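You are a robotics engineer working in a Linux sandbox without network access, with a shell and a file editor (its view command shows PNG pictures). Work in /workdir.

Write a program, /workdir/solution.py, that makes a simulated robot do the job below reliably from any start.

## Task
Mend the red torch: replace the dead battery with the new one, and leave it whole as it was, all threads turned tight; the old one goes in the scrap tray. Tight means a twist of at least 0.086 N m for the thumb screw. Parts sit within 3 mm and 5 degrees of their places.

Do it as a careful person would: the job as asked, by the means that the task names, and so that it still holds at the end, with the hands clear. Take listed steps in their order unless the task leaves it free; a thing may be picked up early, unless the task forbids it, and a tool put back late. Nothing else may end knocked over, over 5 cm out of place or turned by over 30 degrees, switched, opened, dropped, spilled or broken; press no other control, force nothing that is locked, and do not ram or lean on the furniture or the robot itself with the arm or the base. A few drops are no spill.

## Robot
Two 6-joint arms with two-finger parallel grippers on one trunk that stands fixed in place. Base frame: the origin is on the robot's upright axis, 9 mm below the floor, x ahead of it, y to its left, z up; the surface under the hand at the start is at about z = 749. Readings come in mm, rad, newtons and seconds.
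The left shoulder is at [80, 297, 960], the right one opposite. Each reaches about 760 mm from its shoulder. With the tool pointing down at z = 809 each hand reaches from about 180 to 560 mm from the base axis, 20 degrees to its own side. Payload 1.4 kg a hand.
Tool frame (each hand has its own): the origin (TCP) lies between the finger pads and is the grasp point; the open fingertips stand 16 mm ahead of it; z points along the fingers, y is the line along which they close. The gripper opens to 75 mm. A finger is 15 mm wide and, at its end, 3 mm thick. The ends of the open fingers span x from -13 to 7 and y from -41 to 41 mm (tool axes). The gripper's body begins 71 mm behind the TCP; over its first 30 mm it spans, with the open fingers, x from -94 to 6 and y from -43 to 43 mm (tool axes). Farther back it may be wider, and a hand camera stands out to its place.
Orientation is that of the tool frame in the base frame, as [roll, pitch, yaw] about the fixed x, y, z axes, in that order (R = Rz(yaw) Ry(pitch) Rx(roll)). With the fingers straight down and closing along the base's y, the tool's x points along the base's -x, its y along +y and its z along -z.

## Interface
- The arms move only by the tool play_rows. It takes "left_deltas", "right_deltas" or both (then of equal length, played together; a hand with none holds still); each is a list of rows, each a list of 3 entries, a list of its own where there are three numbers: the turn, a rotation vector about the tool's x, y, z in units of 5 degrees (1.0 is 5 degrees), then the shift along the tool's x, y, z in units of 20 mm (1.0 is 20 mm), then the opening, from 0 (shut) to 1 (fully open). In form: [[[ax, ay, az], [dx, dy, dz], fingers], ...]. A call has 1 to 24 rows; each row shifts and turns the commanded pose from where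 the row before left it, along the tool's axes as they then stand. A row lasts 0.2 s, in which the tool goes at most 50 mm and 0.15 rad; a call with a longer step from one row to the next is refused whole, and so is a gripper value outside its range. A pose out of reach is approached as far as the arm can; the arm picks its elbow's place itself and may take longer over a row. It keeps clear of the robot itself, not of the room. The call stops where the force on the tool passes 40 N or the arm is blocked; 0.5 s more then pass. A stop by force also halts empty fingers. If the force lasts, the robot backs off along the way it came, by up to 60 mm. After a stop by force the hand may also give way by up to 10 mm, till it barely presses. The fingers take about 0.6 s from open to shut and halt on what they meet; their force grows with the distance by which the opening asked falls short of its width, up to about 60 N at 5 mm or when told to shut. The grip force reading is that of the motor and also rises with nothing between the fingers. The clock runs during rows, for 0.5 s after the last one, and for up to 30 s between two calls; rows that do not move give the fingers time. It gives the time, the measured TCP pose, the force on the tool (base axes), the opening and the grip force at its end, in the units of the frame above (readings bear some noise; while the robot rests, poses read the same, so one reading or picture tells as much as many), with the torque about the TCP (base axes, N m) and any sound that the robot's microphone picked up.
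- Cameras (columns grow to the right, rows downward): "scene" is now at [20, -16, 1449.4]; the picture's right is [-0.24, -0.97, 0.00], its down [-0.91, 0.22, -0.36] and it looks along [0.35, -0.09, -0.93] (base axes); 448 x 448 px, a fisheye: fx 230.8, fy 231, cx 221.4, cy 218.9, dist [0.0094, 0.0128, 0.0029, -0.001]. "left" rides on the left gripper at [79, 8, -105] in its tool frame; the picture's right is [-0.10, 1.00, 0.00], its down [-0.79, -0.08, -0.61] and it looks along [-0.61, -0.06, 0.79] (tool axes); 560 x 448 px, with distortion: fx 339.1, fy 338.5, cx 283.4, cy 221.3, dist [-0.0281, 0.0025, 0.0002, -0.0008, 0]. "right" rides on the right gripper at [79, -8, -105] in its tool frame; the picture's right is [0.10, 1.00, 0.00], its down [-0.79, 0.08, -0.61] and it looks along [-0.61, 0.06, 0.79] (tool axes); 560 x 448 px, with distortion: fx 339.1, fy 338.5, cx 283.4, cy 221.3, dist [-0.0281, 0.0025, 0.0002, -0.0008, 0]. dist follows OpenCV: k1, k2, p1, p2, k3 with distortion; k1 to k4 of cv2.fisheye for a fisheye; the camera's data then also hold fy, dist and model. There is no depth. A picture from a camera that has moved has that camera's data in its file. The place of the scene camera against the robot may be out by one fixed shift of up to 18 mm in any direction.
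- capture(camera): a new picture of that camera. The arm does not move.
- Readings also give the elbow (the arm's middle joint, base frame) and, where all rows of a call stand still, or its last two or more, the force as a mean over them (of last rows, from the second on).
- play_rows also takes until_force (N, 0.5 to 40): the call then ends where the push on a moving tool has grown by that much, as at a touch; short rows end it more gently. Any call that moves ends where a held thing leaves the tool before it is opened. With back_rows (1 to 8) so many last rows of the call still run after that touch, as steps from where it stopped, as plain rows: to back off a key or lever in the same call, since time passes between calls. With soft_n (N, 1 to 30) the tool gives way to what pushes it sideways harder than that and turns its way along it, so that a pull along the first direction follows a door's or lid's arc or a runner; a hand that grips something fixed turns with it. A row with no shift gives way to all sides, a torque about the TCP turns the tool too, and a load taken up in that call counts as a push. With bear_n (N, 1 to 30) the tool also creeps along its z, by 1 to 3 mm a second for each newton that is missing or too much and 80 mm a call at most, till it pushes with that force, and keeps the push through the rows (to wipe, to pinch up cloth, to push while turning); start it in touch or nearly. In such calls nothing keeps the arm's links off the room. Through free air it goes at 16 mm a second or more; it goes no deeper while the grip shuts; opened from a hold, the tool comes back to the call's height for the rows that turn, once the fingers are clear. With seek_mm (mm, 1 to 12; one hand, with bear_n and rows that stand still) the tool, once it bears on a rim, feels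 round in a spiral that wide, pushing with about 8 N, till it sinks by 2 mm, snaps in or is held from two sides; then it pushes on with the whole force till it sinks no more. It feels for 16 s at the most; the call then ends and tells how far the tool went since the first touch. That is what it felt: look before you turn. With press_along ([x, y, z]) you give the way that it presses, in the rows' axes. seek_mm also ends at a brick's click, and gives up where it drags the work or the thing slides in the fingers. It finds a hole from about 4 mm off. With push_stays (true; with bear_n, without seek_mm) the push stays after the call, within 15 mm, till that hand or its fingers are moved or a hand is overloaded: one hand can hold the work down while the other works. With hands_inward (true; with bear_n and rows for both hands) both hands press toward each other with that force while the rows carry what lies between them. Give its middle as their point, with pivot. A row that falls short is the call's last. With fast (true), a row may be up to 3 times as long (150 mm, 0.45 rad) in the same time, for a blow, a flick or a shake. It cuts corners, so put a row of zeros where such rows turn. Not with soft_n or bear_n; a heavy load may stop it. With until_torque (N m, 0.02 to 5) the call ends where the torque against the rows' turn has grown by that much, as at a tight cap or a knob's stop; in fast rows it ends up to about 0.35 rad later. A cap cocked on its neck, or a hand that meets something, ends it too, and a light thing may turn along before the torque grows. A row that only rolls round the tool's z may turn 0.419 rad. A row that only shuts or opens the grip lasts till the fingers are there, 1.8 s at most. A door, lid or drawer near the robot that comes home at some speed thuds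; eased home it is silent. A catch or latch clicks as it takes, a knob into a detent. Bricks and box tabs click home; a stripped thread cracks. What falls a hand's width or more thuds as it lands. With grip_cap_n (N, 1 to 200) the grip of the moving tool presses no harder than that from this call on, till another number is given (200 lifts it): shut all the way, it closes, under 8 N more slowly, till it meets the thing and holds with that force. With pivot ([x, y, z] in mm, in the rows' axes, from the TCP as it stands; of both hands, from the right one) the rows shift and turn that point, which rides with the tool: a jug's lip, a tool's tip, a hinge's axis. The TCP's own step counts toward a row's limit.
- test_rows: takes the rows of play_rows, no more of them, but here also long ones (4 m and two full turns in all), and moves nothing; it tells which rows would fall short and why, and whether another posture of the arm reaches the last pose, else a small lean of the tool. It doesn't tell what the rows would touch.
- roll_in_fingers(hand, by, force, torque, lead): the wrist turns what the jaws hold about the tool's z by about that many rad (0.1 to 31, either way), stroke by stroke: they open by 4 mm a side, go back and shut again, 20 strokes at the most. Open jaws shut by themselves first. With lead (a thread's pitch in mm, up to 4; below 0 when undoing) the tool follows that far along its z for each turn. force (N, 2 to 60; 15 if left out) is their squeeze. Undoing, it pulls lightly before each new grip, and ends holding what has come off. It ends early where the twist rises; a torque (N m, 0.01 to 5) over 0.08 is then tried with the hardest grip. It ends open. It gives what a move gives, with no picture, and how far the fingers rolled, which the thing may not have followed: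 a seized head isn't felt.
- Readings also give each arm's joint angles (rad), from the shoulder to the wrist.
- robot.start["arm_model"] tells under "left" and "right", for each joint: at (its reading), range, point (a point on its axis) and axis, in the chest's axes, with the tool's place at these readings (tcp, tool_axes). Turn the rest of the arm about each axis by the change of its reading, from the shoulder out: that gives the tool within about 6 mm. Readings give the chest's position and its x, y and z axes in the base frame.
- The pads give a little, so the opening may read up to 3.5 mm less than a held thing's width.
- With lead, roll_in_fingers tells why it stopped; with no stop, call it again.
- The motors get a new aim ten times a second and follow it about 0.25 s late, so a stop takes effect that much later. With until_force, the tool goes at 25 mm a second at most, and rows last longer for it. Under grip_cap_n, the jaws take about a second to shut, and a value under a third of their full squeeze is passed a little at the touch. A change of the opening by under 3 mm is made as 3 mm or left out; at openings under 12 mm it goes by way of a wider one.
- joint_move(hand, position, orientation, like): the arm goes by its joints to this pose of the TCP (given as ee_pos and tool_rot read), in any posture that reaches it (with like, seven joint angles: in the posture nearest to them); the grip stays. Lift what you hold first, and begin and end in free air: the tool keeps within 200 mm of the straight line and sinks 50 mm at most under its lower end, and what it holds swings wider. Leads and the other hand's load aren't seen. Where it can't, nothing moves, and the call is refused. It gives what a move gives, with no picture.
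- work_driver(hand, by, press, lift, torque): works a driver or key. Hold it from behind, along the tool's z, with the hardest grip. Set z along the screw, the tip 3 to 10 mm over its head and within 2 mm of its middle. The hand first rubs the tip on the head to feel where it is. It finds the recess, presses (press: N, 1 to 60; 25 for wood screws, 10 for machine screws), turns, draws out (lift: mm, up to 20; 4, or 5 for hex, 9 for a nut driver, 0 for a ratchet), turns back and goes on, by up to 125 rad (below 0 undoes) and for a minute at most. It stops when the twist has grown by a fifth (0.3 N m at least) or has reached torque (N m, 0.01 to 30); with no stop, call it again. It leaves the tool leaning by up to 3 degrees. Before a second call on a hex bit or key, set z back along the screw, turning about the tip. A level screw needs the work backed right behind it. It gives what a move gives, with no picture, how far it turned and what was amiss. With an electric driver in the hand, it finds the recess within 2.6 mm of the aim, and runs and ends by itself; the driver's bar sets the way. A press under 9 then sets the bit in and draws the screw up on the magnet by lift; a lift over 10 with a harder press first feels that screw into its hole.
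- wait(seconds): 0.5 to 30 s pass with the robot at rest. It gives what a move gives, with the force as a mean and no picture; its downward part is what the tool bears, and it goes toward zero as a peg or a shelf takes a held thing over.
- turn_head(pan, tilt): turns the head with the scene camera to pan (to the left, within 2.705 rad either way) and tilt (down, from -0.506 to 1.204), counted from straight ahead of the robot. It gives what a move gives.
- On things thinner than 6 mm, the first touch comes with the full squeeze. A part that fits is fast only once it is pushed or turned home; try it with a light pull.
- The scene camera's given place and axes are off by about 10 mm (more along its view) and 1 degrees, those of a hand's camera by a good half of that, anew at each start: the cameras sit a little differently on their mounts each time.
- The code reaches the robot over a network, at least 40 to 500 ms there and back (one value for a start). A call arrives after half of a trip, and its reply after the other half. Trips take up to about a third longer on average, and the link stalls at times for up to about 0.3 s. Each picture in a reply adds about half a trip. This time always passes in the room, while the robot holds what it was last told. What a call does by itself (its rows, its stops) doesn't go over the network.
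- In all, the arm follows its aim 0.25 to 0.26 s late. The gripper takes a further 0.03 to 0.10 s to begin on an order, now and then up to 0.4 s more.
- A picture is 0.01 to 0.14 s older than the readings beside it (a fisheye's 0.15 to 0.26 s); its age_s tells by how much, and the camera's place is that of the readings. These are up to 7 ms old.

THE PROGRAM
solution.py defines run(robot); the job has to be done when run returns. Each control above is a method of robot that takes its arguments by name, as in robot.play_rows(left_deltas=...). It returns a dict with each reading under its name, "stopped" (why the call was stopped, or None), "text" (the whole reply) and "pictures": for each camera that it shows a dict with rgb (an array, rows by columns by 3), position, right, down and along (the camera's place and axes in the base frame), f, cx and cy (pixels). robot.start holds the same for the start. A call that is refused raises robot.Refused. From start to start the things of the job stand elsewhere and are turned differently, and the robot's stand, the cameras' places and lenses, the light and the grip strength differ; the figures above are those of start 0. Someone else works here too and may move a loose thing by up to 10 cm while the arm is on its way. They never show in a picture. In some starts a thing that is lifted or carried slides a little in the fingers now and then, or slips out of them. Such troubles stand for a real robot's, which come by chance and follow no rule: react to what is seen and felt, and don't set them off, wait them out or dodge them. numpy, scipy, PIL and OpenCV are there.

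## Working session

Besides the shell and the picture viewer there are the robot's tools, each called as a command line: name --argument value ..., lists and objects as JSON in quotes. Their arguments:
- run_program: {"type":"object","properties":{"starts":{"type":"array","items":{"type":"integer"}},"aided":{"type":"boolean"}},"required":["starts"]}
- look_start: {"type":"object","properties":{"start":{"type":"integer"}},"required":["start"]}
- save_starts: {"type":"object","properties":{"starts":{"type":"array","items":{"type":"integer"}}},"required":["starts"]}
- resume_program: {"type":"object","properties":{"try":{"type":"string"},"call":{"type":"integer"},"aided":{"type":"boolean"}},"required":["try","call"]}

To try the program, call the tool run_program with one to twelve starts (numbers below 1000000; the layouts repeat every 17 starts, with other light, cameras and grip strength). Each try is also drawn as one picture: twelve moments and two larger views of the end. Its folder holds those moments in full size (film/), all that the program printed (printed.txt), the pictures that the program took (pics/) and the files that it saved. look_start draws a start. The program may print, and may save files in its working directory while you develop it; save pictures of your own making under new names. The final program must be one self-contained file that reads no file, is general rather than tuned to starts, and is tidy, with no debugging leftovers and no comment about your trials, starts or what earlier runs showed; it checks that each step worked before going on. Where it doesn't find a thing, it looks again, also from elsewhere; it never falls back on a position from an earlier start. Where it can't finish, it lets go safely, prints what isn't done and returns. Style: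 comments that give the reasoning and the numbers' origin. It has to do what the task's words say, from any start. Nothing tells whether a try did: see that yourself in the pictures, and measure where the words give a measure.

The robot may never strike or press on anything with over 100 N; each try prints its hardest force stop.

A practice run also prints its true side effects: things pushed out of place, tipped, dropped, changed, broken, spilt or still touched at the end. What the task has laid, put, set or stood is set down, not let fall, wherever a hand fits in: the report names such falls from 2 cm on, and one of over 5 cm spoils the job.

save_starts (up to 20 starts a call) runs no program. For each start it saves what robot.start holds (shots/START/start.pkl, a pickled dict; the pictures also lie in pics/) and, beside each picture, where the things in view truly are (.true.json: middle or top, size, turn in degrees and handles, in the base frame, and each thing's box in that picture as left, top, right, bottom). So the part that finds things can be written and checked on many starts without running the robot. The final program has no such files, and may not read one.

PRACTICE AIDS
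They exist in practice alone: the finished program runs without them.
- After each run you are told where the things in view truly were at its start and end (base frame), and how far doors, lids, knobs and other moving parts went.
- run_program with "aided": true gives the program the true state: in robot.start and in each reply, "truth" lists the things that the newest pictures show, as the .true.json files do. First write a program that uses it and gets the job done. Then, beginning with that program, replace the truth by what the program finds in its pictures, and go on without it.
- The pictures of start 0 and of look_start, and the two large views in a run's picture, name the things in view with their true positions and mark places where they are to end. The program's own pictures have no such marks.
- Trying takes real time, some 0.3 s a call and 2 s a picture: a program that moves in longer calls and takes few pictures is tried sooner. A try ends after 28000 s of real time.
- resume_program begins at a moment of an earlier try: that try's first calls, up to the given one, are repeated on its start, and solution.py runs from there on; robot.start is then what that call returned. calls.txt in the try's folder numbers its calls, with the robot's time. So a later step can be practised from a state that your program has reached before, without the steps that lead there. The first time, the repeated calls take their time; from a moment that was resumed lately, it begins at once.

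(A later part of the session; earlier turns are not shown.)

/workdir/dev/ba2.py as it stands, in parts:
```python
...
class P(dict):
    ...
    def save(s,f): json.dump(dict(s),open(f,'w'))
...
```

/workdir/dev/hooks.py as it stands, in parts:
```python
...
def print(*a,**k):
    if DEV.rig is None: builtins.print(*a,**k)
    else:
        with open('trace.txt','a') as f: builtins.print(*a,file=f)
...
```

```bash
cd /workdir && dev/t.sh 088_615 298 331 260; cat src/88_recovery.py; cat src/60_planning.py
```

```text
 fit 298l .93 cr [.4 -.3 .4 -.1 .0 -.1]
 fit 298l .91 new battery .91/199 [-.4 -.4 .4 -.1 -.0 .1]
 > off seat new battery True -.3 -.3 .2 .0 -.1 .0
== SNAP 298 8 new battery 619 s
 > plan keeper left 0 0 0 0 0 44 -72 -0 0
299 L7 tip[-117.3 91.8 44.0] push[.1 .0 .5] o46.4 g0 
 fit 300l .88 cr [-.0 -1.1 -.4 -.1 -.0 -.1]
 fit 300l .00 NO keeper .00/103 [-.0 .0 .0 .0 .0 -.0]
 spot keeper .45 [-14 162 1 46 l0]
301 L5 tip[-148.1 70.1 137.6] push[.1 -.1 -.5] o74.9 g0 
 fit 302l .90 body .90/156 [-1.5 1.7 -.1 .7 .2 .0]
 fit 302l .93 cr [-.8 1.3 -.9 .1 .2 .1]
 spot keeper .57 [-48 123 0 43 l0]
 spot keeper .71 [-76 -61 35 -3 l74]
303 L8 tip[-281.3 100.6 225.1] push[.2 .2 -.8] o74.9 g0 
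304 R20 tip[-96.9 -11.8 116.6] push[.1 .4 -.1] o74.9 g0 
 fit 305r .87 body .87/194 [.7 -5.2 2.6 -.4 -.2 -.3]
 fit 305r .89 cr [.8 .2 .2 .1 -.1 -.2]
 spot keeper .28 [-163 237 4 100 l0]
 spot keeper .36 [-159 230 10 -80 l33]
306 R20 tip[260.9 -473.3 224.2] push[-.2 -.1 .6] o74.9 g0 
307 L8 tip[-131.7 59.2 136.7] push[-.3 .0 .1] o74.9 g0 
 fit 308l .93 body .93/212 [-22.0 -1.0 -.5 -.4 .4 -.0]
 fit 308l .94 cr [.8 -.3 -.1 -.0 -.1 -.0]
 spot keeper .45 [-114 64 0 52 l0]
 spot keeper .67 [-65 38 48 -7 l33]
309 L8 tip[-279.7 101.7 225.3] push[.3 .1 -.8] o74.9 g0 
310 R20 tip[-82.9 -1.1 115.6] push[.1 .1 .2] o74.9 g0 
 fit 311r .67 body .67/225 [4.6 -.1 1.2 -.7 -.6 -1.2]
 fit 311r .70 cr [.0 -.1 .3 .1 .1 -.2]
 spot keeper .20 [-166 236 2 103 l0]
 spot keeper .38 [-158 230 19 104 l40]
312 R20 tip[263.1 -475.4 223.3] push[-.4 .1 1.1] o74.9 g0 
313 L9 tip[-151.9 90.8 135.4] push[-.0 .0 .5] o74.9 g0 
 fit 314l .91 body .91/219 [-7.7 -1.4 -.4 -.1 -.2 -.3]
 fit 314l .89 cr [.6 -.1 -.0 .0 -.1 -.1]
 spot keeper .60 [-64 73 0 32 l0]
 spot keeper .74 [-64 56 51 0 l78]
315 L9 tip[-280.5 102.4 225.6] push[.1 .1 -.7] o74.9 g0 
316 R20 tip[-119.1 -11.9 118.3] push[.3 -.2 -.1] o74.9 g0 
 fit 317r .70 body .70/195 [6.3 2.3 -.2 -1.0 -.3 -1.6]
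 fit 317r .81 cr [-.3 -.1 .4 .1 .3 -.3]
 spot keeper .60 [-123 22 1 68 l0]
 spot keeper .56 [-124 22 8 66 l40]
318 R20 tip[261.7 -473.5 226.1] push[.2 .5 -.8] o74.9 g0 
319 L6 tip[-241.9 85.9 135.0] push[-.0 -.0 1.1] o74.9 g0 
 fit 320l .98 body .98/191 [-1.7 -3.0 -.1 1.0 .9 1.2]
 fit 320l .94 cr [-.1 .3 -.9 .1 .1 -.1]
 spot keeper .61 [-169 137 -0 60 l0]
 spot keeper .58 [-178 122 25 61 l61]
321 L6 tip[-281.1 101.2 224.9] push[.0 .2 -.4] o74.9 g0 
322 R22 tip[-179.1 -1.6 116.0] push[.3 -.6 .7] o74.9 g0 
 fit 323r .98 body .98/99 [1.2 -1.5 -.4 1.1 -.4 -.8]
 fit 323r .91 cr [.4 .3 .5 .1 .0 -.1]
 spot keeper .25 [-374 259 6 89 l0]
 spot keeper .51 [-350 255 14 95 l29]
324 R22 tip[262.5 -471.6 227.3] push[.2 .0 -1.5] o74.9 g0 
325 L13 tip[-40.5 83.3 133.3] push[-.2 .1 .2] o74.9 g0 
 fit 326l .97 body .97/254 [-7.7 -.3 -.0 -.3 .1 -.1]
 fit 326l .96 cr [.4 .1 -.2 .0 -.0 .0]
 spot keeper .71 [40 108 1 36 l0]
 spot keeper .63 [38 108 5 37 l4]
 fit 326l .66 keeper .66/60 [.4 -.1 .0 .0 -.0 .5]
 > plan keeper left 0 8 0 0 0 10 -72 -0 0
327 L9 tip[42.7 111.4 41.6] push[.0 -.2 .4] o46.1 g0 
 fit 328l .75 cr [.5 -.5 .0 .1 -.0 .1]
 fit 328l .00 NO keeper .00/107 [-.0 .0 -.0 -.0 .0 .0]
 spot keeper .59 [89 32 0 -167 l0]
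329 L5 tip[-1.5 86.9 132.4] push[-.4 -.6 .7] o74.9 g0 
 fit 330l .98 body .98/262 [-.0 -.1 .4 .2 .3 -.0]
 fit 330l .97 cr [.2 -.2 -.2 -.0 -.0 -.1]
 spot keeper .52 [12 49 11 -2 l90]
 spot keeper .72 [79 44 32 17 l92]
331 L16 tip[-279.1 105.2 228.6] push[.2 .5 -2.3] o74.9 g0 
# ---------------------------------------------------------------------------------------------
# When something has gone wrong
# ---------------------------------------------------------------------------------------------

def carrier(name):
    return "cover" if name in (*SCREWS, "clip") else "body"


def empty_hand(arm):
    """Leaves a held part where it is if that is its seat, or else sets it down at a safe place."""
    rig, belief, name = arm.rig, arm.belief, arm.held
    if name == "body":
        let_go(arm, "cradle", spread(2, 2))
    elif norm(off_seat(belief, name)[:3]) < 8:
        let_go(arm, carrier(name), spread(1, 1))
    elif name in SCREWS:
        Knob(rig, name).insert("block", BLOCK_TOP)
    else:
        belief.load[arm.hand] = PARTS[name].weight
        arm.press(raised(arm.pose, 15), 0 * UP)
        watch(arm)
        set_down(arm, place_nearby(arm))


def set_right(rig, name):
    """Gets a fallen part to lie flat on the bench, a quarter turn at a time."""
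    for _ in range(5):
        if lies_flat(rig.belief.pose(name)) or name == "dead battery" and in_tray(rig.belief, name):
            return
        move = fetch(rig, name)
        set_down(move.arm, move.goal)
        dev_true(name.split()[0])  #DEV
    raise Trouble(f"the {name} doesn't lie flat")


def reseat_torch(rig, within):
    """Puts the torch back in its cradle if it has slid forward by more than 'within'."""
    belief, arm, part = rig.belief, rig.left, PARTS["body"]
    waist = (part.grip[0], 0, part.grip[1])
    for _ in range(3):
        slid = belief.pose("body")[0, 3]
        dev_say("slid", slid)  #DEV
        if slid < within:
            return
        go(arm, raised(over(arm, waist), 60), FULL_OPENING)
        see(arm)
        arm.settle(raised(over(arm, waist), 40), 2)
        T = over(arm, waist)
        arm.settle(T, 1.5)
        grasp = inv(belief.pose("body")) @ T
        take_hold(Move(arm, grasp, grasp, None, part, FULL_OPENING), "body")
        fitting, lift = Fitting(arm, "cradle", shift(0, 0, SPLIT)), 16 if slid > 20 else 4
        for T in (raised(T, lift), fitting.tool(lift, 3), fitting.tool(2, 3)):
            arm.press(T, 0 * UP)
        arm.press(fitting.tool(2), np.array([-3.0, 0, 0]))
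        arm.press(fitting.tool(-4), np.array([-2.0, 0, 0]))
        let_go(arm, "cradle", spread(2, 2))
        see(arm, True)
        jolted(belief)
    raise Trouble("the torch doesn't go back into its cradle")


def free_hands(rig):
    """Sets down what the hands hold, notes what they have lost, and lifts them off the work."""
    belief = rig.belief
    for arm in rig.arms:
        if arm.held and holding(arm):
            empty_hand(arm)
        elif arm.held:
            rig.lost.add(arm.held)
            belief.attach(arm.held, "cradle", LYING)
            arm.held, belief.load[arm.hand] = None, 0.0
        if "body" in belief.shape and arm.pose[2, 3] < 130:
            arm.grip(max(arm.jaws, min(arm.opening + 8, FULL_OPENING)))
            arm.move(raised(arm.pose, 50))
        arm.relax()


def recover(rig):
    """Gets to a state from which a step can begin anew: the hands empty, the torch in its cradle,
    and each loose part found and the right way up."""
    belief = rig.belief
    free_hands(rig)
    for name in sorted(rig.lost):
        if name == "body":
            see(rig.left, True)
        else:
            find(rig, name, PARTS[name].shape, belief.pose(name), True)
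            if norm(off_seat(belief, name)) < 8:  # it has dropped in, and may stick there
                belief.attach(name, carrier(name), spread(1, 1))
        dev_true(name.split()[0], "body")  #DEV
        rig.lost.remove(name)
    if "body" in belief.shape:
        # A torch that has to be put back first is rid of all that has fallen onto it.
        slid = belief.pose("body")[0, 3] > 8
        for name in PARTS:
            loose = name != "body" and belief.parent.get(name) == "cradle"
            if loose and (slid or as_it_lies(name, belief.pose(name))[2]):
                set_right(rig, name)
        reseat_torch(rig, 8)
# ---------------------------------------------------------------------------------------------
# Planning which hand takes a part how, and where it puts it
# ---------------------------------------------------------------------------------------------

RELEASE = 14  # the jaws open by this much to let go: 7 mm a side clear the arm's sway on the way up


class Move(NamedTuple):
    arm: Arm
    reach: np.ndarray  # the tool in the part's frame before the jaws shut
    grasp: np.ndarray  # and once they have turned the part square to them
    goal: np.ndarray
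    part: Part  # as it lies
    jaws: float  # their opening while they reach for it


# The ways to hold a battery, as turns that bring the jaws' line to y: across its width, across a
# diagonal (33 degrees from that), across its thickness, and that also when it stands on end.
# With each goes the roll that takes it past its next tipping point on the way to lying flat.
HOLDS = ([(np.eye(4), 0), (turn("x", 180), -66)]
         + [(turn("x", s * roll), -s * tip) for roll, tip in ((33, 10), (90, 48), (147, 34)) for s in BOTH]
         + [(turn("y", s * 90) @ turn("x", 90), -60) for s in BOTH])


def as_it_lies(name, T):
    """A part the way it offers itself to the jaws at the pose T, its own frame in that one's, and
    the roll with which to set it down."""
    part, (hold, tip) = PARTS[name], max(HOLDS, key=lambda way: way[0][2, :3] @ T[2, :3])
    if not tip:
        return part, hold, tip
    posture = standing(part.shape, hold)
    _, y, z = apply(posture, part.shape.solids[0].points).T
    posture = shift(0, -(y.min() + y.max()) / 2) @ posture
    shape = Shape([solid for solid in placed(part.shape, posture) if solid.outline])
    widest = min(z[y > y.max() - 1].max(), z[y < y.min() + 1].max())
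    return part._replace(shape=shape, width=np.ptp(y), grip=(0, widest - 7), offsets=(0,)), posture, tip


def grasp_pose(part, yaw, pitch, offset=0, skew=0, roll=0):
    x, z = part.grip
    z = max(z, 1.5 + 5.8 * np.sin(abs(pitch) * DEG))  # a leaning fingertip has one corner lower
    # A leaning pad trails behind its tip, so the tip goes that much further.
    ahead = min(part.shape.points[:, 2].max() - z, 20) / 2 * np.tan(pitch * DEG) - offset
    return (shift(x, 0, z) @ turn("z", yaw) @ shift(ahead) @ turn("x", roll) @ pointing(skew, pitch)
            @ shift(0, 0, -TIP))


def free_places(rig, name, kept):
    """Poses on the bare bench where a part has room all round, the best in each 6 cm square and
    30 degrees, and what each costs. 'kept' are outlines that had better stay free."""
    belief = rig.belief
    x, y, yaw = (a.ravel() for a in np.meshgrid(range(-380, 260, 20), range(-270, 180, 20), range(0, 360, 15)))
    poses = np.array([turn("z", a) for a in yaw])
    poses[:, 0, 3], poses[:, 1, 3] = x, y
    skin = belief.skin(name, name)
    skin = skin[np.unique(np.floor(skin[:, :2] / 12), axis=0, return_index=True)[1]]
    outlines = apply(poses, skin)
    taken = [apply(inv(T), shape.skin) for shape, T in Space(rig, [name]).things]
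    room, spare = (rig.bench.clearance(outlines, np.vstack(taken + more)).min(1) for more in ([], kept))
    cost = norm(np.c_[x, y] - PARTS[name].parking) / 200 + np.abs(wrap(yaw)) / 360
    cost += ramp(room, 40, 18) + 3 * (spare < 25)
    # No hand gets close to a leaflet or within 20 cm of the trunk, so a place well away from both is better.
    from_trunk = [norm(np.c_[x, y] - arm.shoulder[:2]) for arm in rig.arms]
    from_trunk.append((belief.value["cradle"] @ poses)[:, 0, 3])
    cost += 2 * ramp(rig.bench.from_leaflets(outlines).min(1), 110, 20) + 2 * ramp(np.min(from_trunk, axis=0), 330, 230)
    order = np.argsort(cost)
    order = order[room[order] > 18]
    best = order[np.unique(np.c_[x // 60, y // 60, yaw // 30][order], axis=0, return_index=True)[1]]
    return poses[best], cost[best]


def plan(rig, name, goals=None, care=1, without=(), moved=np.eye(4), snug=False):
    """The cheapest chain of moves that takes a part to one of the goals, or with none given to a
    free place. Where one grasp can't serve both ends, the part is set down on the way and taken
    anew. 'care' weighs how much an upright, central grasp matters at the goal. 'without' names
    things that will be out of the way, and 'moved' is how the part will have been dragged by then.
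    With 'snug' the fingertips may brush the part's neighbours."""
    belief = rig.belief
    here, seated = moved @ belief.pose(name), belief.rides_on(name, ["body"])
    free, free_cost = free_places(rig, name, rig.bench.kept if goals is None else [])
    part, posture, tip = as_it_lies(name, here)
    if tip and goals is not None:
        raise Trouble(f"the {name} has tipped over")
    # Narrow jaws come down on the torch's rim, where wide ones might shut on its walls.
    here, jaws = here @ inv(posture), round(part.width + 10) if snug or seated else wide_open(part)
    places = free @ standing(part.shape, turn("x", tip)) if tip else free
    places = places if goals is None else np.concatenate([places, goals])

    # Columns are grasps. Rows are places, the first of them being the ways to reach for the part.
    styles = list(itertools.product((0, 180), (*range(0, 57, 4), -10, -20), part.offsets[:1 if seated else None]))
    best = 0
    if seated and "battery" in name:  # a hand that leans back leaves the bulkhead to the other one
        styles, best = [(0, pitch, 0) for pitch in range(12, 57, 4)], 24
    askew = [(0, 0)] if seated else list(itertools.product(range(-30, 31, 10), (0, -10, 10)))
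    reaches = np.array([[grasp_pose(part, *style, *way) for style in styles] for way in askew])
    grasps = reaches[askew.index((0, 0))]
    tools = np.concatenate([here @ reaches, places[:, None] @ grasps])
    row = np.arange(len(tools))
    at_start, given = row < len(askew), row >= len(askew) + len(free)
    at_goal = ~at_start if goals is None else given
    awkward = np.array([max((pitch - best) / 50, (best - pitch) / 20) + offset / 30 for _, pitch, offset in styles])
    extra = np.r_[np.abs(askew) @ [1 / 7, 1 / 4], free_cost, np.zeros(given.sum())]
    cost = 0.5 + extra[:, None] + np.select([given, at_start & seated], [care, 8], 1)[:, None] * awkward
    room = np.hstack([arm.room(tools) for arm in rig.arms])
    # The limits are known to about a centimetre. An arm that has met one keeps further from them.
    wary = np.repeat([1 + min(arm.shortfalls, 3) for arm in rig.arms], len(styles))
    cost = np.where(room > -4, np.tile(cost, 2) + 2 * wary ** 2 * ramp(room, 6 + 6 * wary, -4), np.inf)
    # At the torch the left hand comes from behind, where neither reflector nor handle hides its work.
    cost[given & (care > 1) | at_start & seated, len(styles):] += 6

    space = Space(rig, [name, *without])

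    @functools.lru_cache(maxsize=None)
    def clear(row, column):
        """Whether the hand has room. The fingers need 4 mm, the gripper's body with its longer lever 12."""
        arm = rig.arms[column // len(styles)]
        T = tools[row, column % len(styles)]
        points = hand_points(arm.hand, jaws if at_start[row] else round(part.width + (0 if tip else RELEASE)))
        X, above_tips = apply(T, points), points[:, 2] < 0
        nested = given[row] or at_start[row] and (seated or snug)
        return (X[above_tips, 2].min() > 6
                and arm.apart(T, rest_pose(rig.other(arm))) > norm(part.shape.points).max() - 10
                and space.gap(X[above_tips | (not nested)]) > (-2 if snug and at_start[row] else 4)
                and space.gap(X[points[:, 2] < -70]) > (4 if snug else 12) and X[:, 0].max() < WALL_X + 10 * snug
                and (not at_start[row] or part.shape.gap(apply(inv(here), X)) > 2))

    # Room is slow to test, so it is tested only along the cheapest chain, till one passes.
    while True:
        to_go = np.where(at_goal, 0, np.inf)
        for _ in range(4):
            arriving = cost + np.where(at_start, np.inf, to_go)[:, None]
            leaving = cost + arriving.min(0)
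            to_go = np.where(at_goal, 0, leaving.min(1))
        first = to_go[at_start].argmin()
        if np.isinf(to_go[first]):
            if not snug:
                return plan(rig, name, goals, care, without, moved, True)
            raise Trouble(f"no hand can take the {name} from where it is to where it has to go")
        chain = []
        while not at_goal[first]:
            column = leaving[first].argmin()
            chain.append((first, column, arriving[:, column].argmin()))
            first = chain[-1][2]
        blocked = [(row, column) for a, column, b in chain for row in (a, b) if not clear(row, column)]
        if not blocked:
            break
        cost[tuple(zip(*blocked))] = np.inf
    dev_say("plan", name, *[(rig.arms[c // len(styles)].hand, styles[c % len(styles)], askew[a] if at_start[a] else '', round(room[a, c]), ff(to_vector(places[b - len(askew)])[[0, 1, 5]], 0)) for a, c, b in chain])  #DEV
    moves = []
    for a, column, b in chain:
        hand, style = divmod(column, len(styles))
        reach, grasp = inv(posture) @ [reaches[a, style] if at_start[a] else grasps[style], grasps[style]]
        moves.append(Move(rig.arms[hand], reach, grasp, places[b - len(askew)] @ posture, part, jaws))
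    return moves


def wide_open(part):
    return min(round(1.4 * part.width + 16), FULL_OPENING)


def drags(rig, name):
    """Ways to drag a loose part into the open and toward the middle of an arm's reach, some 43 cm
    from its shoulder, the best first: the arm, its pose with the fingertips on the part, the shift."""
    belief, space, corners = rig.belief, Space(rig, [name]), PARTS[name].shape.solids[0].points
    here, skin, size = belief.pose(name), belief.skin(name, "cradle"), np.ptp(corners, axis=0)
    postures = np.array([pointing(yaw, lean) @ turn("z", roll) @ shift(0, 0, -TIP)
                         for yaw in range(0, 360, 15) for lean in (0, 20, 40, 55, 62) for roll in (0, 90, -90)])

    def gain(step):
        rubbing = min(space.gap(skin), 4) - min(space.gap(skin + share * step) for share in (0.2, 0.5, 1))
        far = min(abs(norm((here[:3, 3] + step - arm.shoulder)[:2]) - 430) for arm in rig.arms)
        room = min(space.gap(skin + step), space.gap(skin + step + 25 * UP))  # the torch's handle overhangs the bench
        return room - 10 * max(rubbing, 0) - 200 * rig.bench.cluttered(skin + step).mean() - (far / 30) ** 2

    def ways(step):
        # A part follows straightest when pulled near its leading edge, but nearer than its height it may tip.
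        x, y, _ = corners.mean(0) + np.maximum(size / 2 - size[2], 0) * (unit(step) @ here[:3, :3])
        poses = shift(*apply(here, (x, y, size[2]))) @ postures
        for arm in rig.arms:
            # As a last resort, this may use up the margin that the limits have.
            for T, room in zip(poses, np.minimum(arm.room(poses), arm.room(shift(*step) @ poses)) + 14):
                X = apply(T, hand_points(arm.hand, 0))
                if room > 0 and X[:, 2].min() > 4 and space.gap(np.vstack([X, X + step])) > 3:
                    yield min(room, 30) + min(space.gap(X), 10) - 8 * T[2, 2], (arm, T, shift(*step))

    steps = [(turn("z", yaw) @ shift(way))[:3, 3] for way in (40, 70) for yaw in range(0, 360, 15)]
    for gained, step in ranked((gain(step) - gain(0 * step), step) for step in steps):
        if gained > -15:
            yield from (way for _, way in ranked(ways(step))[:1])
```

```bash
cd /workdir && ls runs/088_start615 | tail -40; python3 - <<'E'
from PIL import Image
import glob
fs=[f for f in sorted(glob.glob('runs/088_start615/fit_*.jpg')) if int(f[-8:-4])>=300]
print(len(fs))
ims=[Image.open(f) for f in fs[:12]]
print(ims[0].size)
W,H=480,384
S=Image.new('RGB',(W*4,H*3))
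for i,im in enumerate(ims): S.paste(im.resize((W,H)),((i%4)*W,(i//4)*H))
S.save('/tmp/s615.png')
print([f[-8:-4] for f in fs[:12]])
E
```

```text
fit_0248.jpg
fit_0251.jpg
fit_0252.jpg
fit_0258.jpg
fit_0260.jpg
fit_0262.jpg
fit_0269.jpg
fit_0274.jpg
fit_0288.jpg
fit_0298.jpg
fit_0300.jpg
fit_0302.jpg
fit_0305.jpg
fit_0308.jpg
fit_0311.jpg
fit_0314.jpg
fit_0317.jpg
fit_0320.jpg
fit_0323.jpg
fit_0326.jpg
fit_0328.jpg
fit_0330.jpg
fit_0333.jpg
fit_0336.jpg
fit_0339.jpg
fit_0342.jpg
fit_0345.jpg
fit_0348.jpg
fit_0351.jpg
fit_0354.jpg
fit_0357.jpg
fit_0360.jpg
fit_0365.jpg
fit_0367.jpg
log.pkl
pics
printed.txt
snaps.pkl
solution.py
trace.txt
24
(1120, 896)
['0300', '0302', '0305', '0308', '0311', '0314', '0317', '0320', '0323', '0326', '0328', '0330']
```

View /tmp/s615.png

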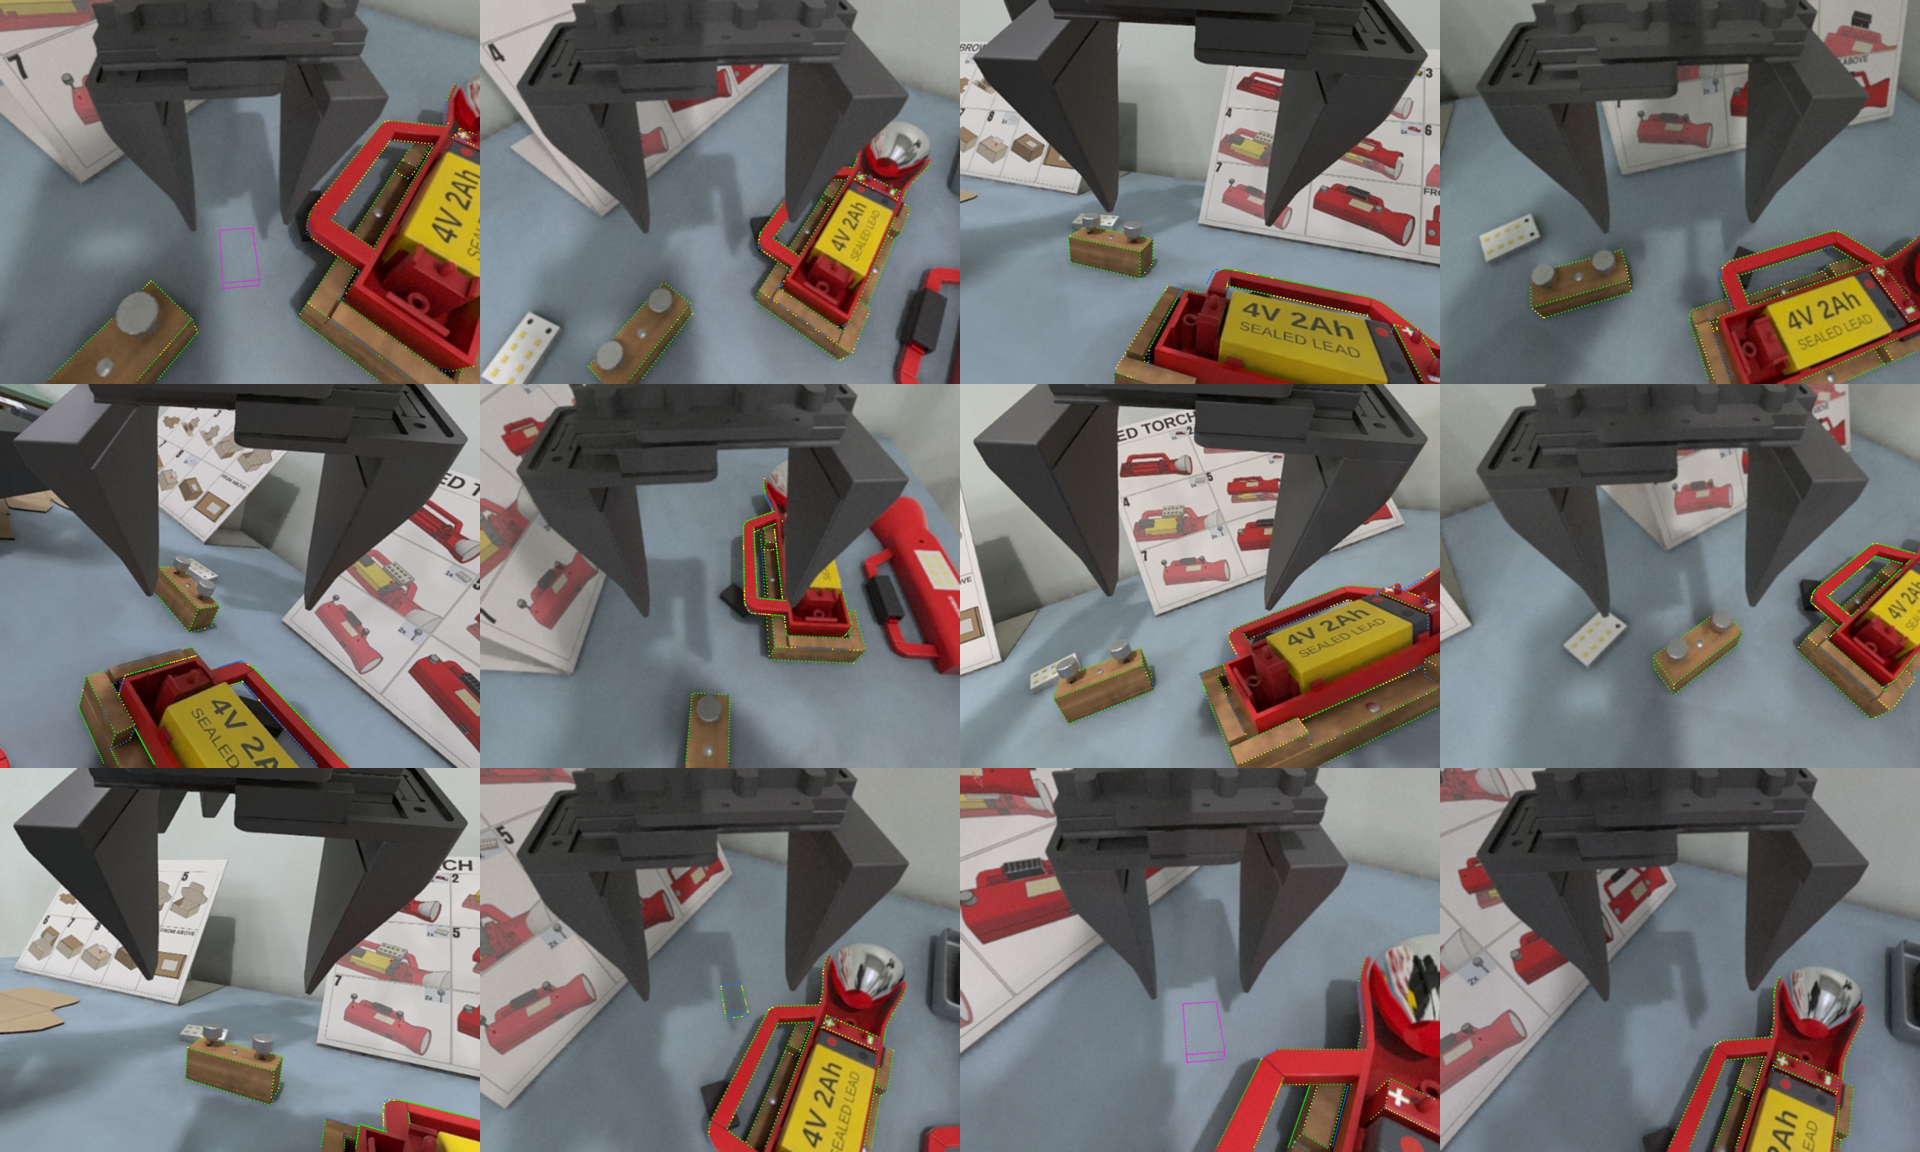

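```bash
cd /workdir && cat src/30_pictures.py
```

```text
# ---------------------------------------------------------------------------------------------
# Pictures and their edges
# ---------------------------------------------------------------------------------------------

class Picture:
    """A hand camera's picture with its lens, and for each pixel how well it fits each model colour."""

    def __init__(self, data, hand, belief):
        self.camera = hand + " camera"
        self.focal = np.array([data["f"], data.get("fy", data["f"])])
        self.centre = np.array([data["cx"], data["cy"]])
        self.dist = np.asarray(data.get("dist", np.zeros(5)), float)
        rgb = np.asarray(data["rgb"], np.float32)
        self.size = np.array(rgb.shape[1::-1])
        # Some of the neutral grey gripper always shows in the bottom rows, and tells the light's colour.
        strip = np.array(list(itertools.product(range(-100, 100, 2), range(-10, 0)))) + self.size // [2, 1]
        scene = [(gripper(hand, round(belief.opening[hand]), False), inv(belief.value[self.camera]))]
        columns, rows = strip[np.isfinite(cast(scene, self.rays(strip))[0])].T
        grey = np.median(rgb[rows, columns], axis=0) + 4 if len(rows) else np.ones(3)
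        self.rgb = cv2.GaussianBlur(np.float32(rgb * np.clip(grey.mean() / grey, 0.75, 1.35)), (0, 0), 0.6)
        self.fits = self.colour_fits(self.rgb)

    @staticmethod
    def colour_fits(rgb):
        """Chroma is judged apart from brightness, since the arms shade the work. Typical
        (redness, yellowness): red case (0.55, 0), wood (0.14, 0.14), battery (0.07, 0.35)."""
        r, g, b = np.moveaxis(rgb, -1, 0)
        total = r + g + b + 30
        redness, yellowness = (r - g) / total, (g - b) / total
        neutral = ramp(redness, 0.3, 0.12) * ramp(yellowness, 0.15, 0.07)
        fits = np.ones((UNSURE + 1,) + r.shape, np.float32)
        fits[RED] = ramp(redness - np.maximum(yellowness, 0), 0.1, 0.28)
        fits[DARK] = neutral * ramp(total, 480, 300)
        fits[PALE] = ramp(redness, 0.25, 0.1) * ramp(yellowness, 0.25, 0.12) * ramp(total, 170, 320)
        fits[METAL] = ramp(redness, 0.4, 0.15) * ramp(yellowness, 0.14, 0.07)
        fits[YELLOW] = ramp(yellowness - 0.5 * np.abs(redness), 0.11, 0.19)
        fits[WOOD] = (ramp(yellowness, 0.04, 0.09) * ramp(redness, 0.03, 0.08)
                      * (1 - fits[RED]) * (1 - fits[YELLOW]))
        return fits

    def project(self, X):
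        xy = X[..., :2] / np.maximum(X[..., 2:], 1e-3)
        r2 = np.minimum((xy ** 2).sum(-1, keepdims=True), 3)  # the polynomial only holds inside the picture
        k, tangential = self.dist, self.dist[[3, 2]]
        radial = np.polyval([k[4], k[1], k[0], 1], r2) + 2 * (np.clip(xy, -2, 2) @ tangential)[..., None]
        return (xy * radial + r2 * tangential) * self.focal + self.centre

    def rays(self, pixels):
        xy = ((np.asarray(pixels, float) - self.centre) / self.focal).reshape(-1, 1, 2)
        xy = cv2.undistortPoints(xy, np.eye(3), self.dist)[:, 0] if len(xy) else np.zeros((0, 2))
        return unit(np.c_[xy, np.ones(len(xy))])

    def shows(self, pixels, margin=4):
        return ((pixels > margin) & (pixels < self.size - 1 - margin)).all(-1)

    def sample(self, pixels):
        return cv2.remap(self.rgb, pixels.astype(np.float32), None, cv2.INTER_LINEAR,
                         borderMode=cv2.BORDER_REPLICATE)


def edge_fit(inner, outer, rgb_in, rgb_out, fit_in, fit_out, inner_outside):
    """How well two colours on either side of an edge agree with the model's, from 0 to 1."""
    light_in, light_out = rgb_in.max(-1) + 8, rgb_out.max(-1) + 8
    contrast = ramp(norm(rgb_in - rgb_out) / (light_in + light_out), 0.02, 0.22)
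    darker = np.isin(inner, (DARK, SHADE)).astype(int) - np.isin(outer, (DARK, SHADE))
    polarity = np.where(darker == 0, 1, ramp(darker * np.log(light_out / light_in), -0.1, 0.15))
    # Against an unknown background a strong colour must at least end at the edge.
    ends = np.where((outer == ANY) & np.isin(inner, (RED, YELLOW, WOOD)), 1 - 0.9 * inner_outside, 1)
    return contrast * polarity * ends * (0.05 + 0.95 * fit_in) * (0.15 + 0.85 * fit_out)


class Edges:
    """Points along the edges of one shape that a picture should show, and the picture's edges
    near each of them. 'scene' holds all that may hide them, the shape itself included."""

    BLUR = 2.5  # px from an edge to where its blur has died out

    def __init__(self, picture, shape, T, scene, spacing=4.0):
        self.picture = picture
        i, j, face_a, face_b, solid = shape.edges.T
        facing = shape.planes[:, :3] @ inv(T)[:3, 3] + shape.planes[:, 3] > 0
        sharp = (shape.planes[face_a, :3] * shape.planes[face_b, :3]).sum(1) < 0.75
        weight = np.where(facing[face_a] != facing[face_b], shape.outline[solid],
                          shape.creases[solid] * (facing[face_a] & sharp))
        corners = apply(T, shape.points)
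        weight = weight * (corners[i, 2] > 15) * (corners[j, 2] > 15)
        length = np.minimum(norm(picture.project(corners[i]) - picture.project(corners[j])), 900)
        ends = np.cumsum(length * (weight > 0))
        along = np.arange(spacing / 2, ends[-1], spacing)
        e = np.searchsorted(ends, along)
        share = ((ends[e] - along) / length[e])[:, None]
        points = shape.points[i[e]] * share + shape.points[j[e]] * (1 - share)
        X = apply(T, points)
        pixels = picture.project(X)
        tangent = unit(picture.project(X + 0.1 * unit(corners[j[e]] - corners[i[e]])) - pixels)
        across = np.c_[-tangent[:, 1], tangent[:, 0]]
        outward = (shape.planes[face_a[e], :3] + shape.planes[face_b[e], :3]) @ T[:3, :3].T
        across *= np.where(((picture.project(X + 0.1 * outward) - pixels) * across).sum(1) < 0, -1, 1)[:, None]
        keep = np.flatnonzero(picture.shows(pixels))

        # Four rays across each edge tell whether it is hidden and what lies on its two sides.
        steps = np.array([-self.BLUR, -0.3, 0.3, self.BLUR])[:, None, None]
        rays = picture.rays((pixels[keep] + steps * across[keep]).reshape(-1, 2))
        distance, colour, normal = (a.reshape(4, len(keep), *a.shape[1:]) for a in cast(scene, rays))
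        own = norm(X[keep])
        same_face = (normal[1] * normal[2]).sum(1) > 0.75
        slack = 1 + 0.004 * own / (np.abs((normal[1:3] * unit(X[keep])).sum(-1)) + 0.01)
        good = ((distance[1:3] > own - slack).all(0) & (colour[1] == shape.colour[solid[e[keep]]])
                & (colour[0] == colour[1]) & (colour[2] == colour[3]) & (colour[2] != UNSURE)
                & ~((colour[1] == colour[2]) & same_face & (distance[2] < own + 6)))
        keep = keep[good]
        self.inner, self.outer = colour[1, good], colour[2, good]
        self.points, self.pixels, self.across = points[keep], pixels[keep], across[keep]
        # Between two faces of one colour an edge shows only by its shading.
        self.weight = weight[e[keep]] * np.where(self.inner == self.outer, 0.4, 1)
        self.source = i[e[keep]], j[e[keep]], share[keep]  #DEV

    def __len__(self):
        return len(self.points)

    def match(self, poses):
        """The mean agreement of the picture with these edges at each of many poses."""
        picture, out = self.picture, []
        for part in np.array_split(poses, 1 + len(poses) * len(self) // 200000):
            pixels = picture.project(self.points @ part[:, :3, :3].transpose(0, 2, 1) + part[:, None, :3, 3])
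            (u0, v0), (u1, v1) = (
                np.moveaxis(np.clip(np.rint(pixels + s * self.across), 0, picture.size - 1).astype(int), -1, 0)
                for s in (-self.BLUR, self.BLUR))
            fit = edge_fit(self.inner, self.outer, picture.rgb[v0, u0], picture.rgb[v1, u1],
                           picture.fits[self.inner, v0, u0], picture.fits[self.outer, v1, u1],
                           picture.fits[self.inner, v1, u1])
            out.append(fit @ self.weight / (self.weight.sum() + 1e-9))
        return np.concatenate(out)

    def search(self, reach):
        """Keeps the best four picture edges within 'reach' px of each point."""
        self.offsets = self.scores = np.zeros((len(self), 4))
        if not len(self):
            return self
        steps = np.arange(-reach - 3, reach + 3.1, 0.5)
        probes = self.pixels[:, None] + steps[:, None] * self.across[:, None]
        tangent = (self.across[:, ::-1] * [1, -1])[:, None]
        rgb = sum(self.picture.sample(probes + t * tangent) for t in (-1.2, 0, 1.2)) / 3
        slope = np.zeros(rgb.shape[:2])
        slope[:, 2:-2] = norm(rgb[:, 4:] - rgb[:, :-4])
        fits, rows = Picture.colour_fits(rgb), np.arange(len(self))
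        inner, outer = fits[self.inner, rows], fits[self.outer, rows]
        before, here, after = slope[:, 4:-6], slope[:, 5:-5], slope[:, 6:-4]
        score = edge_fit(self.inner[:, None], self.outer[:, None], rgb[:, :-10], rgb[:, 10:],
                         inner[:, :-10], outer[:, 10:], inner[:, 10:])
        # A real edge has most of its step within 2 px; a shadow's or a highlight's is softer.
        score *= ramp(here / (norm(rgb[:, 10:] - rgb[:, :-10]) + 1e-6), 0.38, 0.5)
        score *= (here > before) & (here >= after)
        peak = steps[5:-5] + 0.25 * np.clip((after - before) / (2 * here - before - after + 1e-9), -1, 1)
        best = np.argsort(-score * (1 - 0.5 * np.abs(steps[5:-5]) / reach), axis=1)[:, :4]
        self.offsets, self.scores = peak[rows[:, None], best], score[rows[:, None], best]
        return self

    def residuals(self, T, width):
        """For the shape at T: each point's distance in px from its likeliest picture edge, how
        far that edge is trusted, and how the distance changes with T @ from_vector(v)."""
        X = apply(T, self.points)
        pixels = self.picture.project(X)
        misses = ((pixels - self.pixels) * self.across).sum(1)[:, None] - self.offsets
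        trust = self.scores / (1 + (misses / width) ** 2) ** 2
        rows, best = np.arange(len(self)), trust.argmax(1)
        gradient = np.stack([((self.picture.project(X + 0.01 * axis) - pixels) * self.across).sum(1) * 100
                             for axis in T[:3, :3].T], axis=1)
        return misses[rows, best], trust[rows, best], np.c_[gradient, np.cross(self.points, gradient) * DEG]

    def agreement(self, T):
        """The share of the points that have a fitting picture edge within 1.2 px."""
        miss, trust, _ = self.residuals(T, 2.0)
        return float(self.weight @ ((np.abs(miss) < 1.2) & (trust > 0.12)) / (self.weight.sum() + 1e-9))


class Match:
    """The poses of some shapes that suit a picture best. They are searched in whitened
    coordinates z: 'root' @ z tells how far each shape lies from its expected pose."""

    MODEL_ERROR = np.eye(6) * 0.15 ** 2  # no number of edge points tells a pose better (mm, degrees)

    def __init__(self, picture, shapes, expected, root, others, z=None):
        self.picture, self.shapes, self.expected, self.others = picture, shapes, expected, others
        self.roots = np.split(root, len(shapes))
        self.z, self.share = np.zeros(len(root)) if z is None else z, 0.0
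        self.found = self.edges(4.0)
        self.count = sum(map(len, self.found))
        if self.count < 8:
            return
        if z is None:
            self.z = self.coarse_search(self.edges(max(2.0, self.count / 50)))
        for reach, widths in ((7, (5, 3, 2, 1.5)), (4, (1.5, 1, 1))):
            self.found = [e.search(reach) for e in self.edges(4.0 if self.count > 150 else 2.5)]
            for width in widths:
                self.refine(width)
        self.share = float(np.average([e.agreement(T) for e, T in zip(self.found, self.poses)],
                                      weights=[e.weight.sum() + 1e-9 for e in self.found]))

    @property
    def poses(self):
        return [T @ from_vector(L @ self.z) for T, L in zip(self.expected, self.roots)]

    def edges(self, spacing):
        own = list(zip(self.shapes, self.poses))
        return [Edges(self.picture, shape, T, own + self.others, spacing) for shape, T in own]

    def coarse_search(self, found):
        """Tries poses drawn from the prior, then ever closer round the best of them."""
        parts = [(e, T, L) for e, T, L in zip(found, self.expected, self.roots) if len(e)]
        blur = max((np.percentile(norm(e.search(1).residuals(T, 1)[2] @ L), 80) for e, T, L in parts), default=0)
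        if blur < 2:
            return self.z
        random, best, step = np.random.default_rng(0), self.z[None], 1.2
        total = sum(e.weight.sum() for e in found)
        draws = int(np.clip(30 * blur ** 2, 400, 4000))
        while step * blur > 0.8:
            noise = step * random.normal(size=(draws, len(self.z)))
            tries = np.vstack([best, best[np.arange(draws) % len(best)] + noise])
            score = -0.003 * norm(tries) ** 2  # the prior only settles ties
            for e, T, L in parts:
                moves = np.tile(np.eye(4), (len(tries), 1, 1))
                moves[:, :3, 3] = tries @ L[:3].T
                moves[:, :3, :3] = Rotation.from_rotvec(tries @ L[3:].T * DEG).as_matrix()
                score = score + e.match(T @ moves) * e.weight.sum() / total
            best, step, draws = tries[np.argsort(-score)[:12]], step * 0.55, 500
        return best[0]

    def refine(self, width):
        """One Gauss-Newton step."""
        self.information, pull = np.eye(len(self.z)), self.z.copy()
        for e, T, L in zip(self.found, self.poses, self.roots):
            miss, trust, slope = e.residuals(T, width)
            weighted = slope.T * trust * e.weight
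            soften = np.linalg.inv(np.eye(6) + weighted @ slope @ self.MODEL_ERROR)
            self.information += L.T @ soften @ weighted @ slope @ L
            pull += L.T @ soften @ weighted @ miss
        self.z = self.z - np.linalg.solve(self.information, pull)

    def filling(self):
        """The share of the first shape's visible face that has its colour."""
        shape, T, picture = self.shapes[0], self.poses[0], self.picture
        corners = np.clip(picture.project(apply(T, shape.points)), 0, picture.size - 1)
        columns, rows = np.meshgrid(*np.linspace(corners.min(0), corners.max(0), 24).T)
        pixels = np.c_[columns.ravel(), rows.ravel()].astype(int)
        rays = picture.rays(pixels)
        distance, colour, _ = cast([(shape, T)], rays)
        seen = distance < cast(self.others, rays)[0]
        return float(picture.fits[colour, pixels[:, 1], pixels[:, 0]][seen].sum() / (seen.sum() + 1))


def edge_field(rgb):
    """How strong an edge runs through each pixel, as the two parts of its doubled direction."""
    light = np.log(np.float32(rgb) + 10)
    gx, gy = (cv2.Sobel(light, -1, *order) / 8 for order in ((1, 0), (0, 1)))
    xx, yy, xy = (gx * gx).sum(-1), (gy * gy).sum(-1), (gx * gy).sum(-1)
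    return [cv2.GaussianBlur(part / (xx + yy + 0.07 ** 2), (0, 0), 0.8) for part in (xx - yy, 2 * xy)]


def likely_places(picture, view, shape, region, others, count):
    """Searches a plane for a shape that lies on it. The picture is warped to a top view and
    compared with the shape's top view at every turn. 'view' is the plane's frame in the camera's."""
    (x0, x1), (y0, y1) = region
    radius = norm(shape.points[:, :2]).max()
    step = np.clip(radius / 16, 2, 4)
    u = step * np.arange(-int(radius / step) - 5, int(radius / step) + 6)
    grid = np.stack(np.meshgrid(u, u, [-1e4]), -1).reshape(-1, 3)
    distance, colour, _ = (a.reshape(len(u), len(u), -1)[..., 0] for a in shape.cast(1e4 * UP, unit(grid)))
    inside = np.isfinite(distance)
    around = cv2.dilate(np.uint8(inside), np.ones((9, 9))) - inside
    main = np.bincount(colour[inside]).argmax()

    height = 1e4 - np.median(distance[inside & (cv2.dilate(around, np.ones((3, 3))) > 0)])
    ground = np.stack(np.meshgrid(np.arange(x0, x1, step), np.arange(y0, y1, step), [height]), -1)[:, :, 0]
    X = apply(view, ground)
    pixels = picture.project(X)
    seen = picture.shows(pixels) & (X[..., 2] > 20)
    seen[seen] = cast(others, unit(X[seen]))[0] > norm(X[seen]) + 40
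    top = picture.sample(pixels)
    fits = np.where(seen, Picture.colour_fits(top), np.float32(0.3))
    field = [part * cv2.erode(np.uint8(seen), np.ones((3, 3))) for part in edge_field(top)]

    def turned(mask, yaw):
        return cv2.warpAffine(np.float32(mask), cv2.getRotationMatrix2D((len(u) // 2,) * 2, -yaw, 1), mask.shape)

    def compared(image, kernel):
        return cv2.filter2D(image, -1, kernel, borderType=cv2.BORDER_CONSTANT)

    yaws = np.linspace(0, 360, 4 * int(radius / step / 1.5 + 1), endpoint=False)
    scores = np.zeros((len(yaws),) + seen.shape, np.float32)
    for k, yaw in enumerate(yaws):
        for c in np.unique(colour[inside]):
            # Each colour has to lie where the shape has it, and the main one has to end round it.
            kernel = (colour == c) / inside.sum() - (c == main) * around / around.sum() / 2
            scores[k] += compared(fits[c], turned(kernel, yaw))
        outline = edge_field(100 * turned(inside, yaw)[..., None].repeat(3, -1) + 50)
        scores[k] += sum(map(compared, field, outline)) / np.hypot(*outline).sum()
    places = []
    for _ in range(count):
        k, row, column = np.unravel_index(scores.argmax(), scores.shape)
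        places.append(shift(*ground[row, column, :2]) @ turn("z", yaws[k]))
        similar = np.abs(wrap(yaws - yaws[k])) < 35
        scores[similar] -= 9 * (norm(ground - ground[row, column]) < radius / 2)
    return places
```

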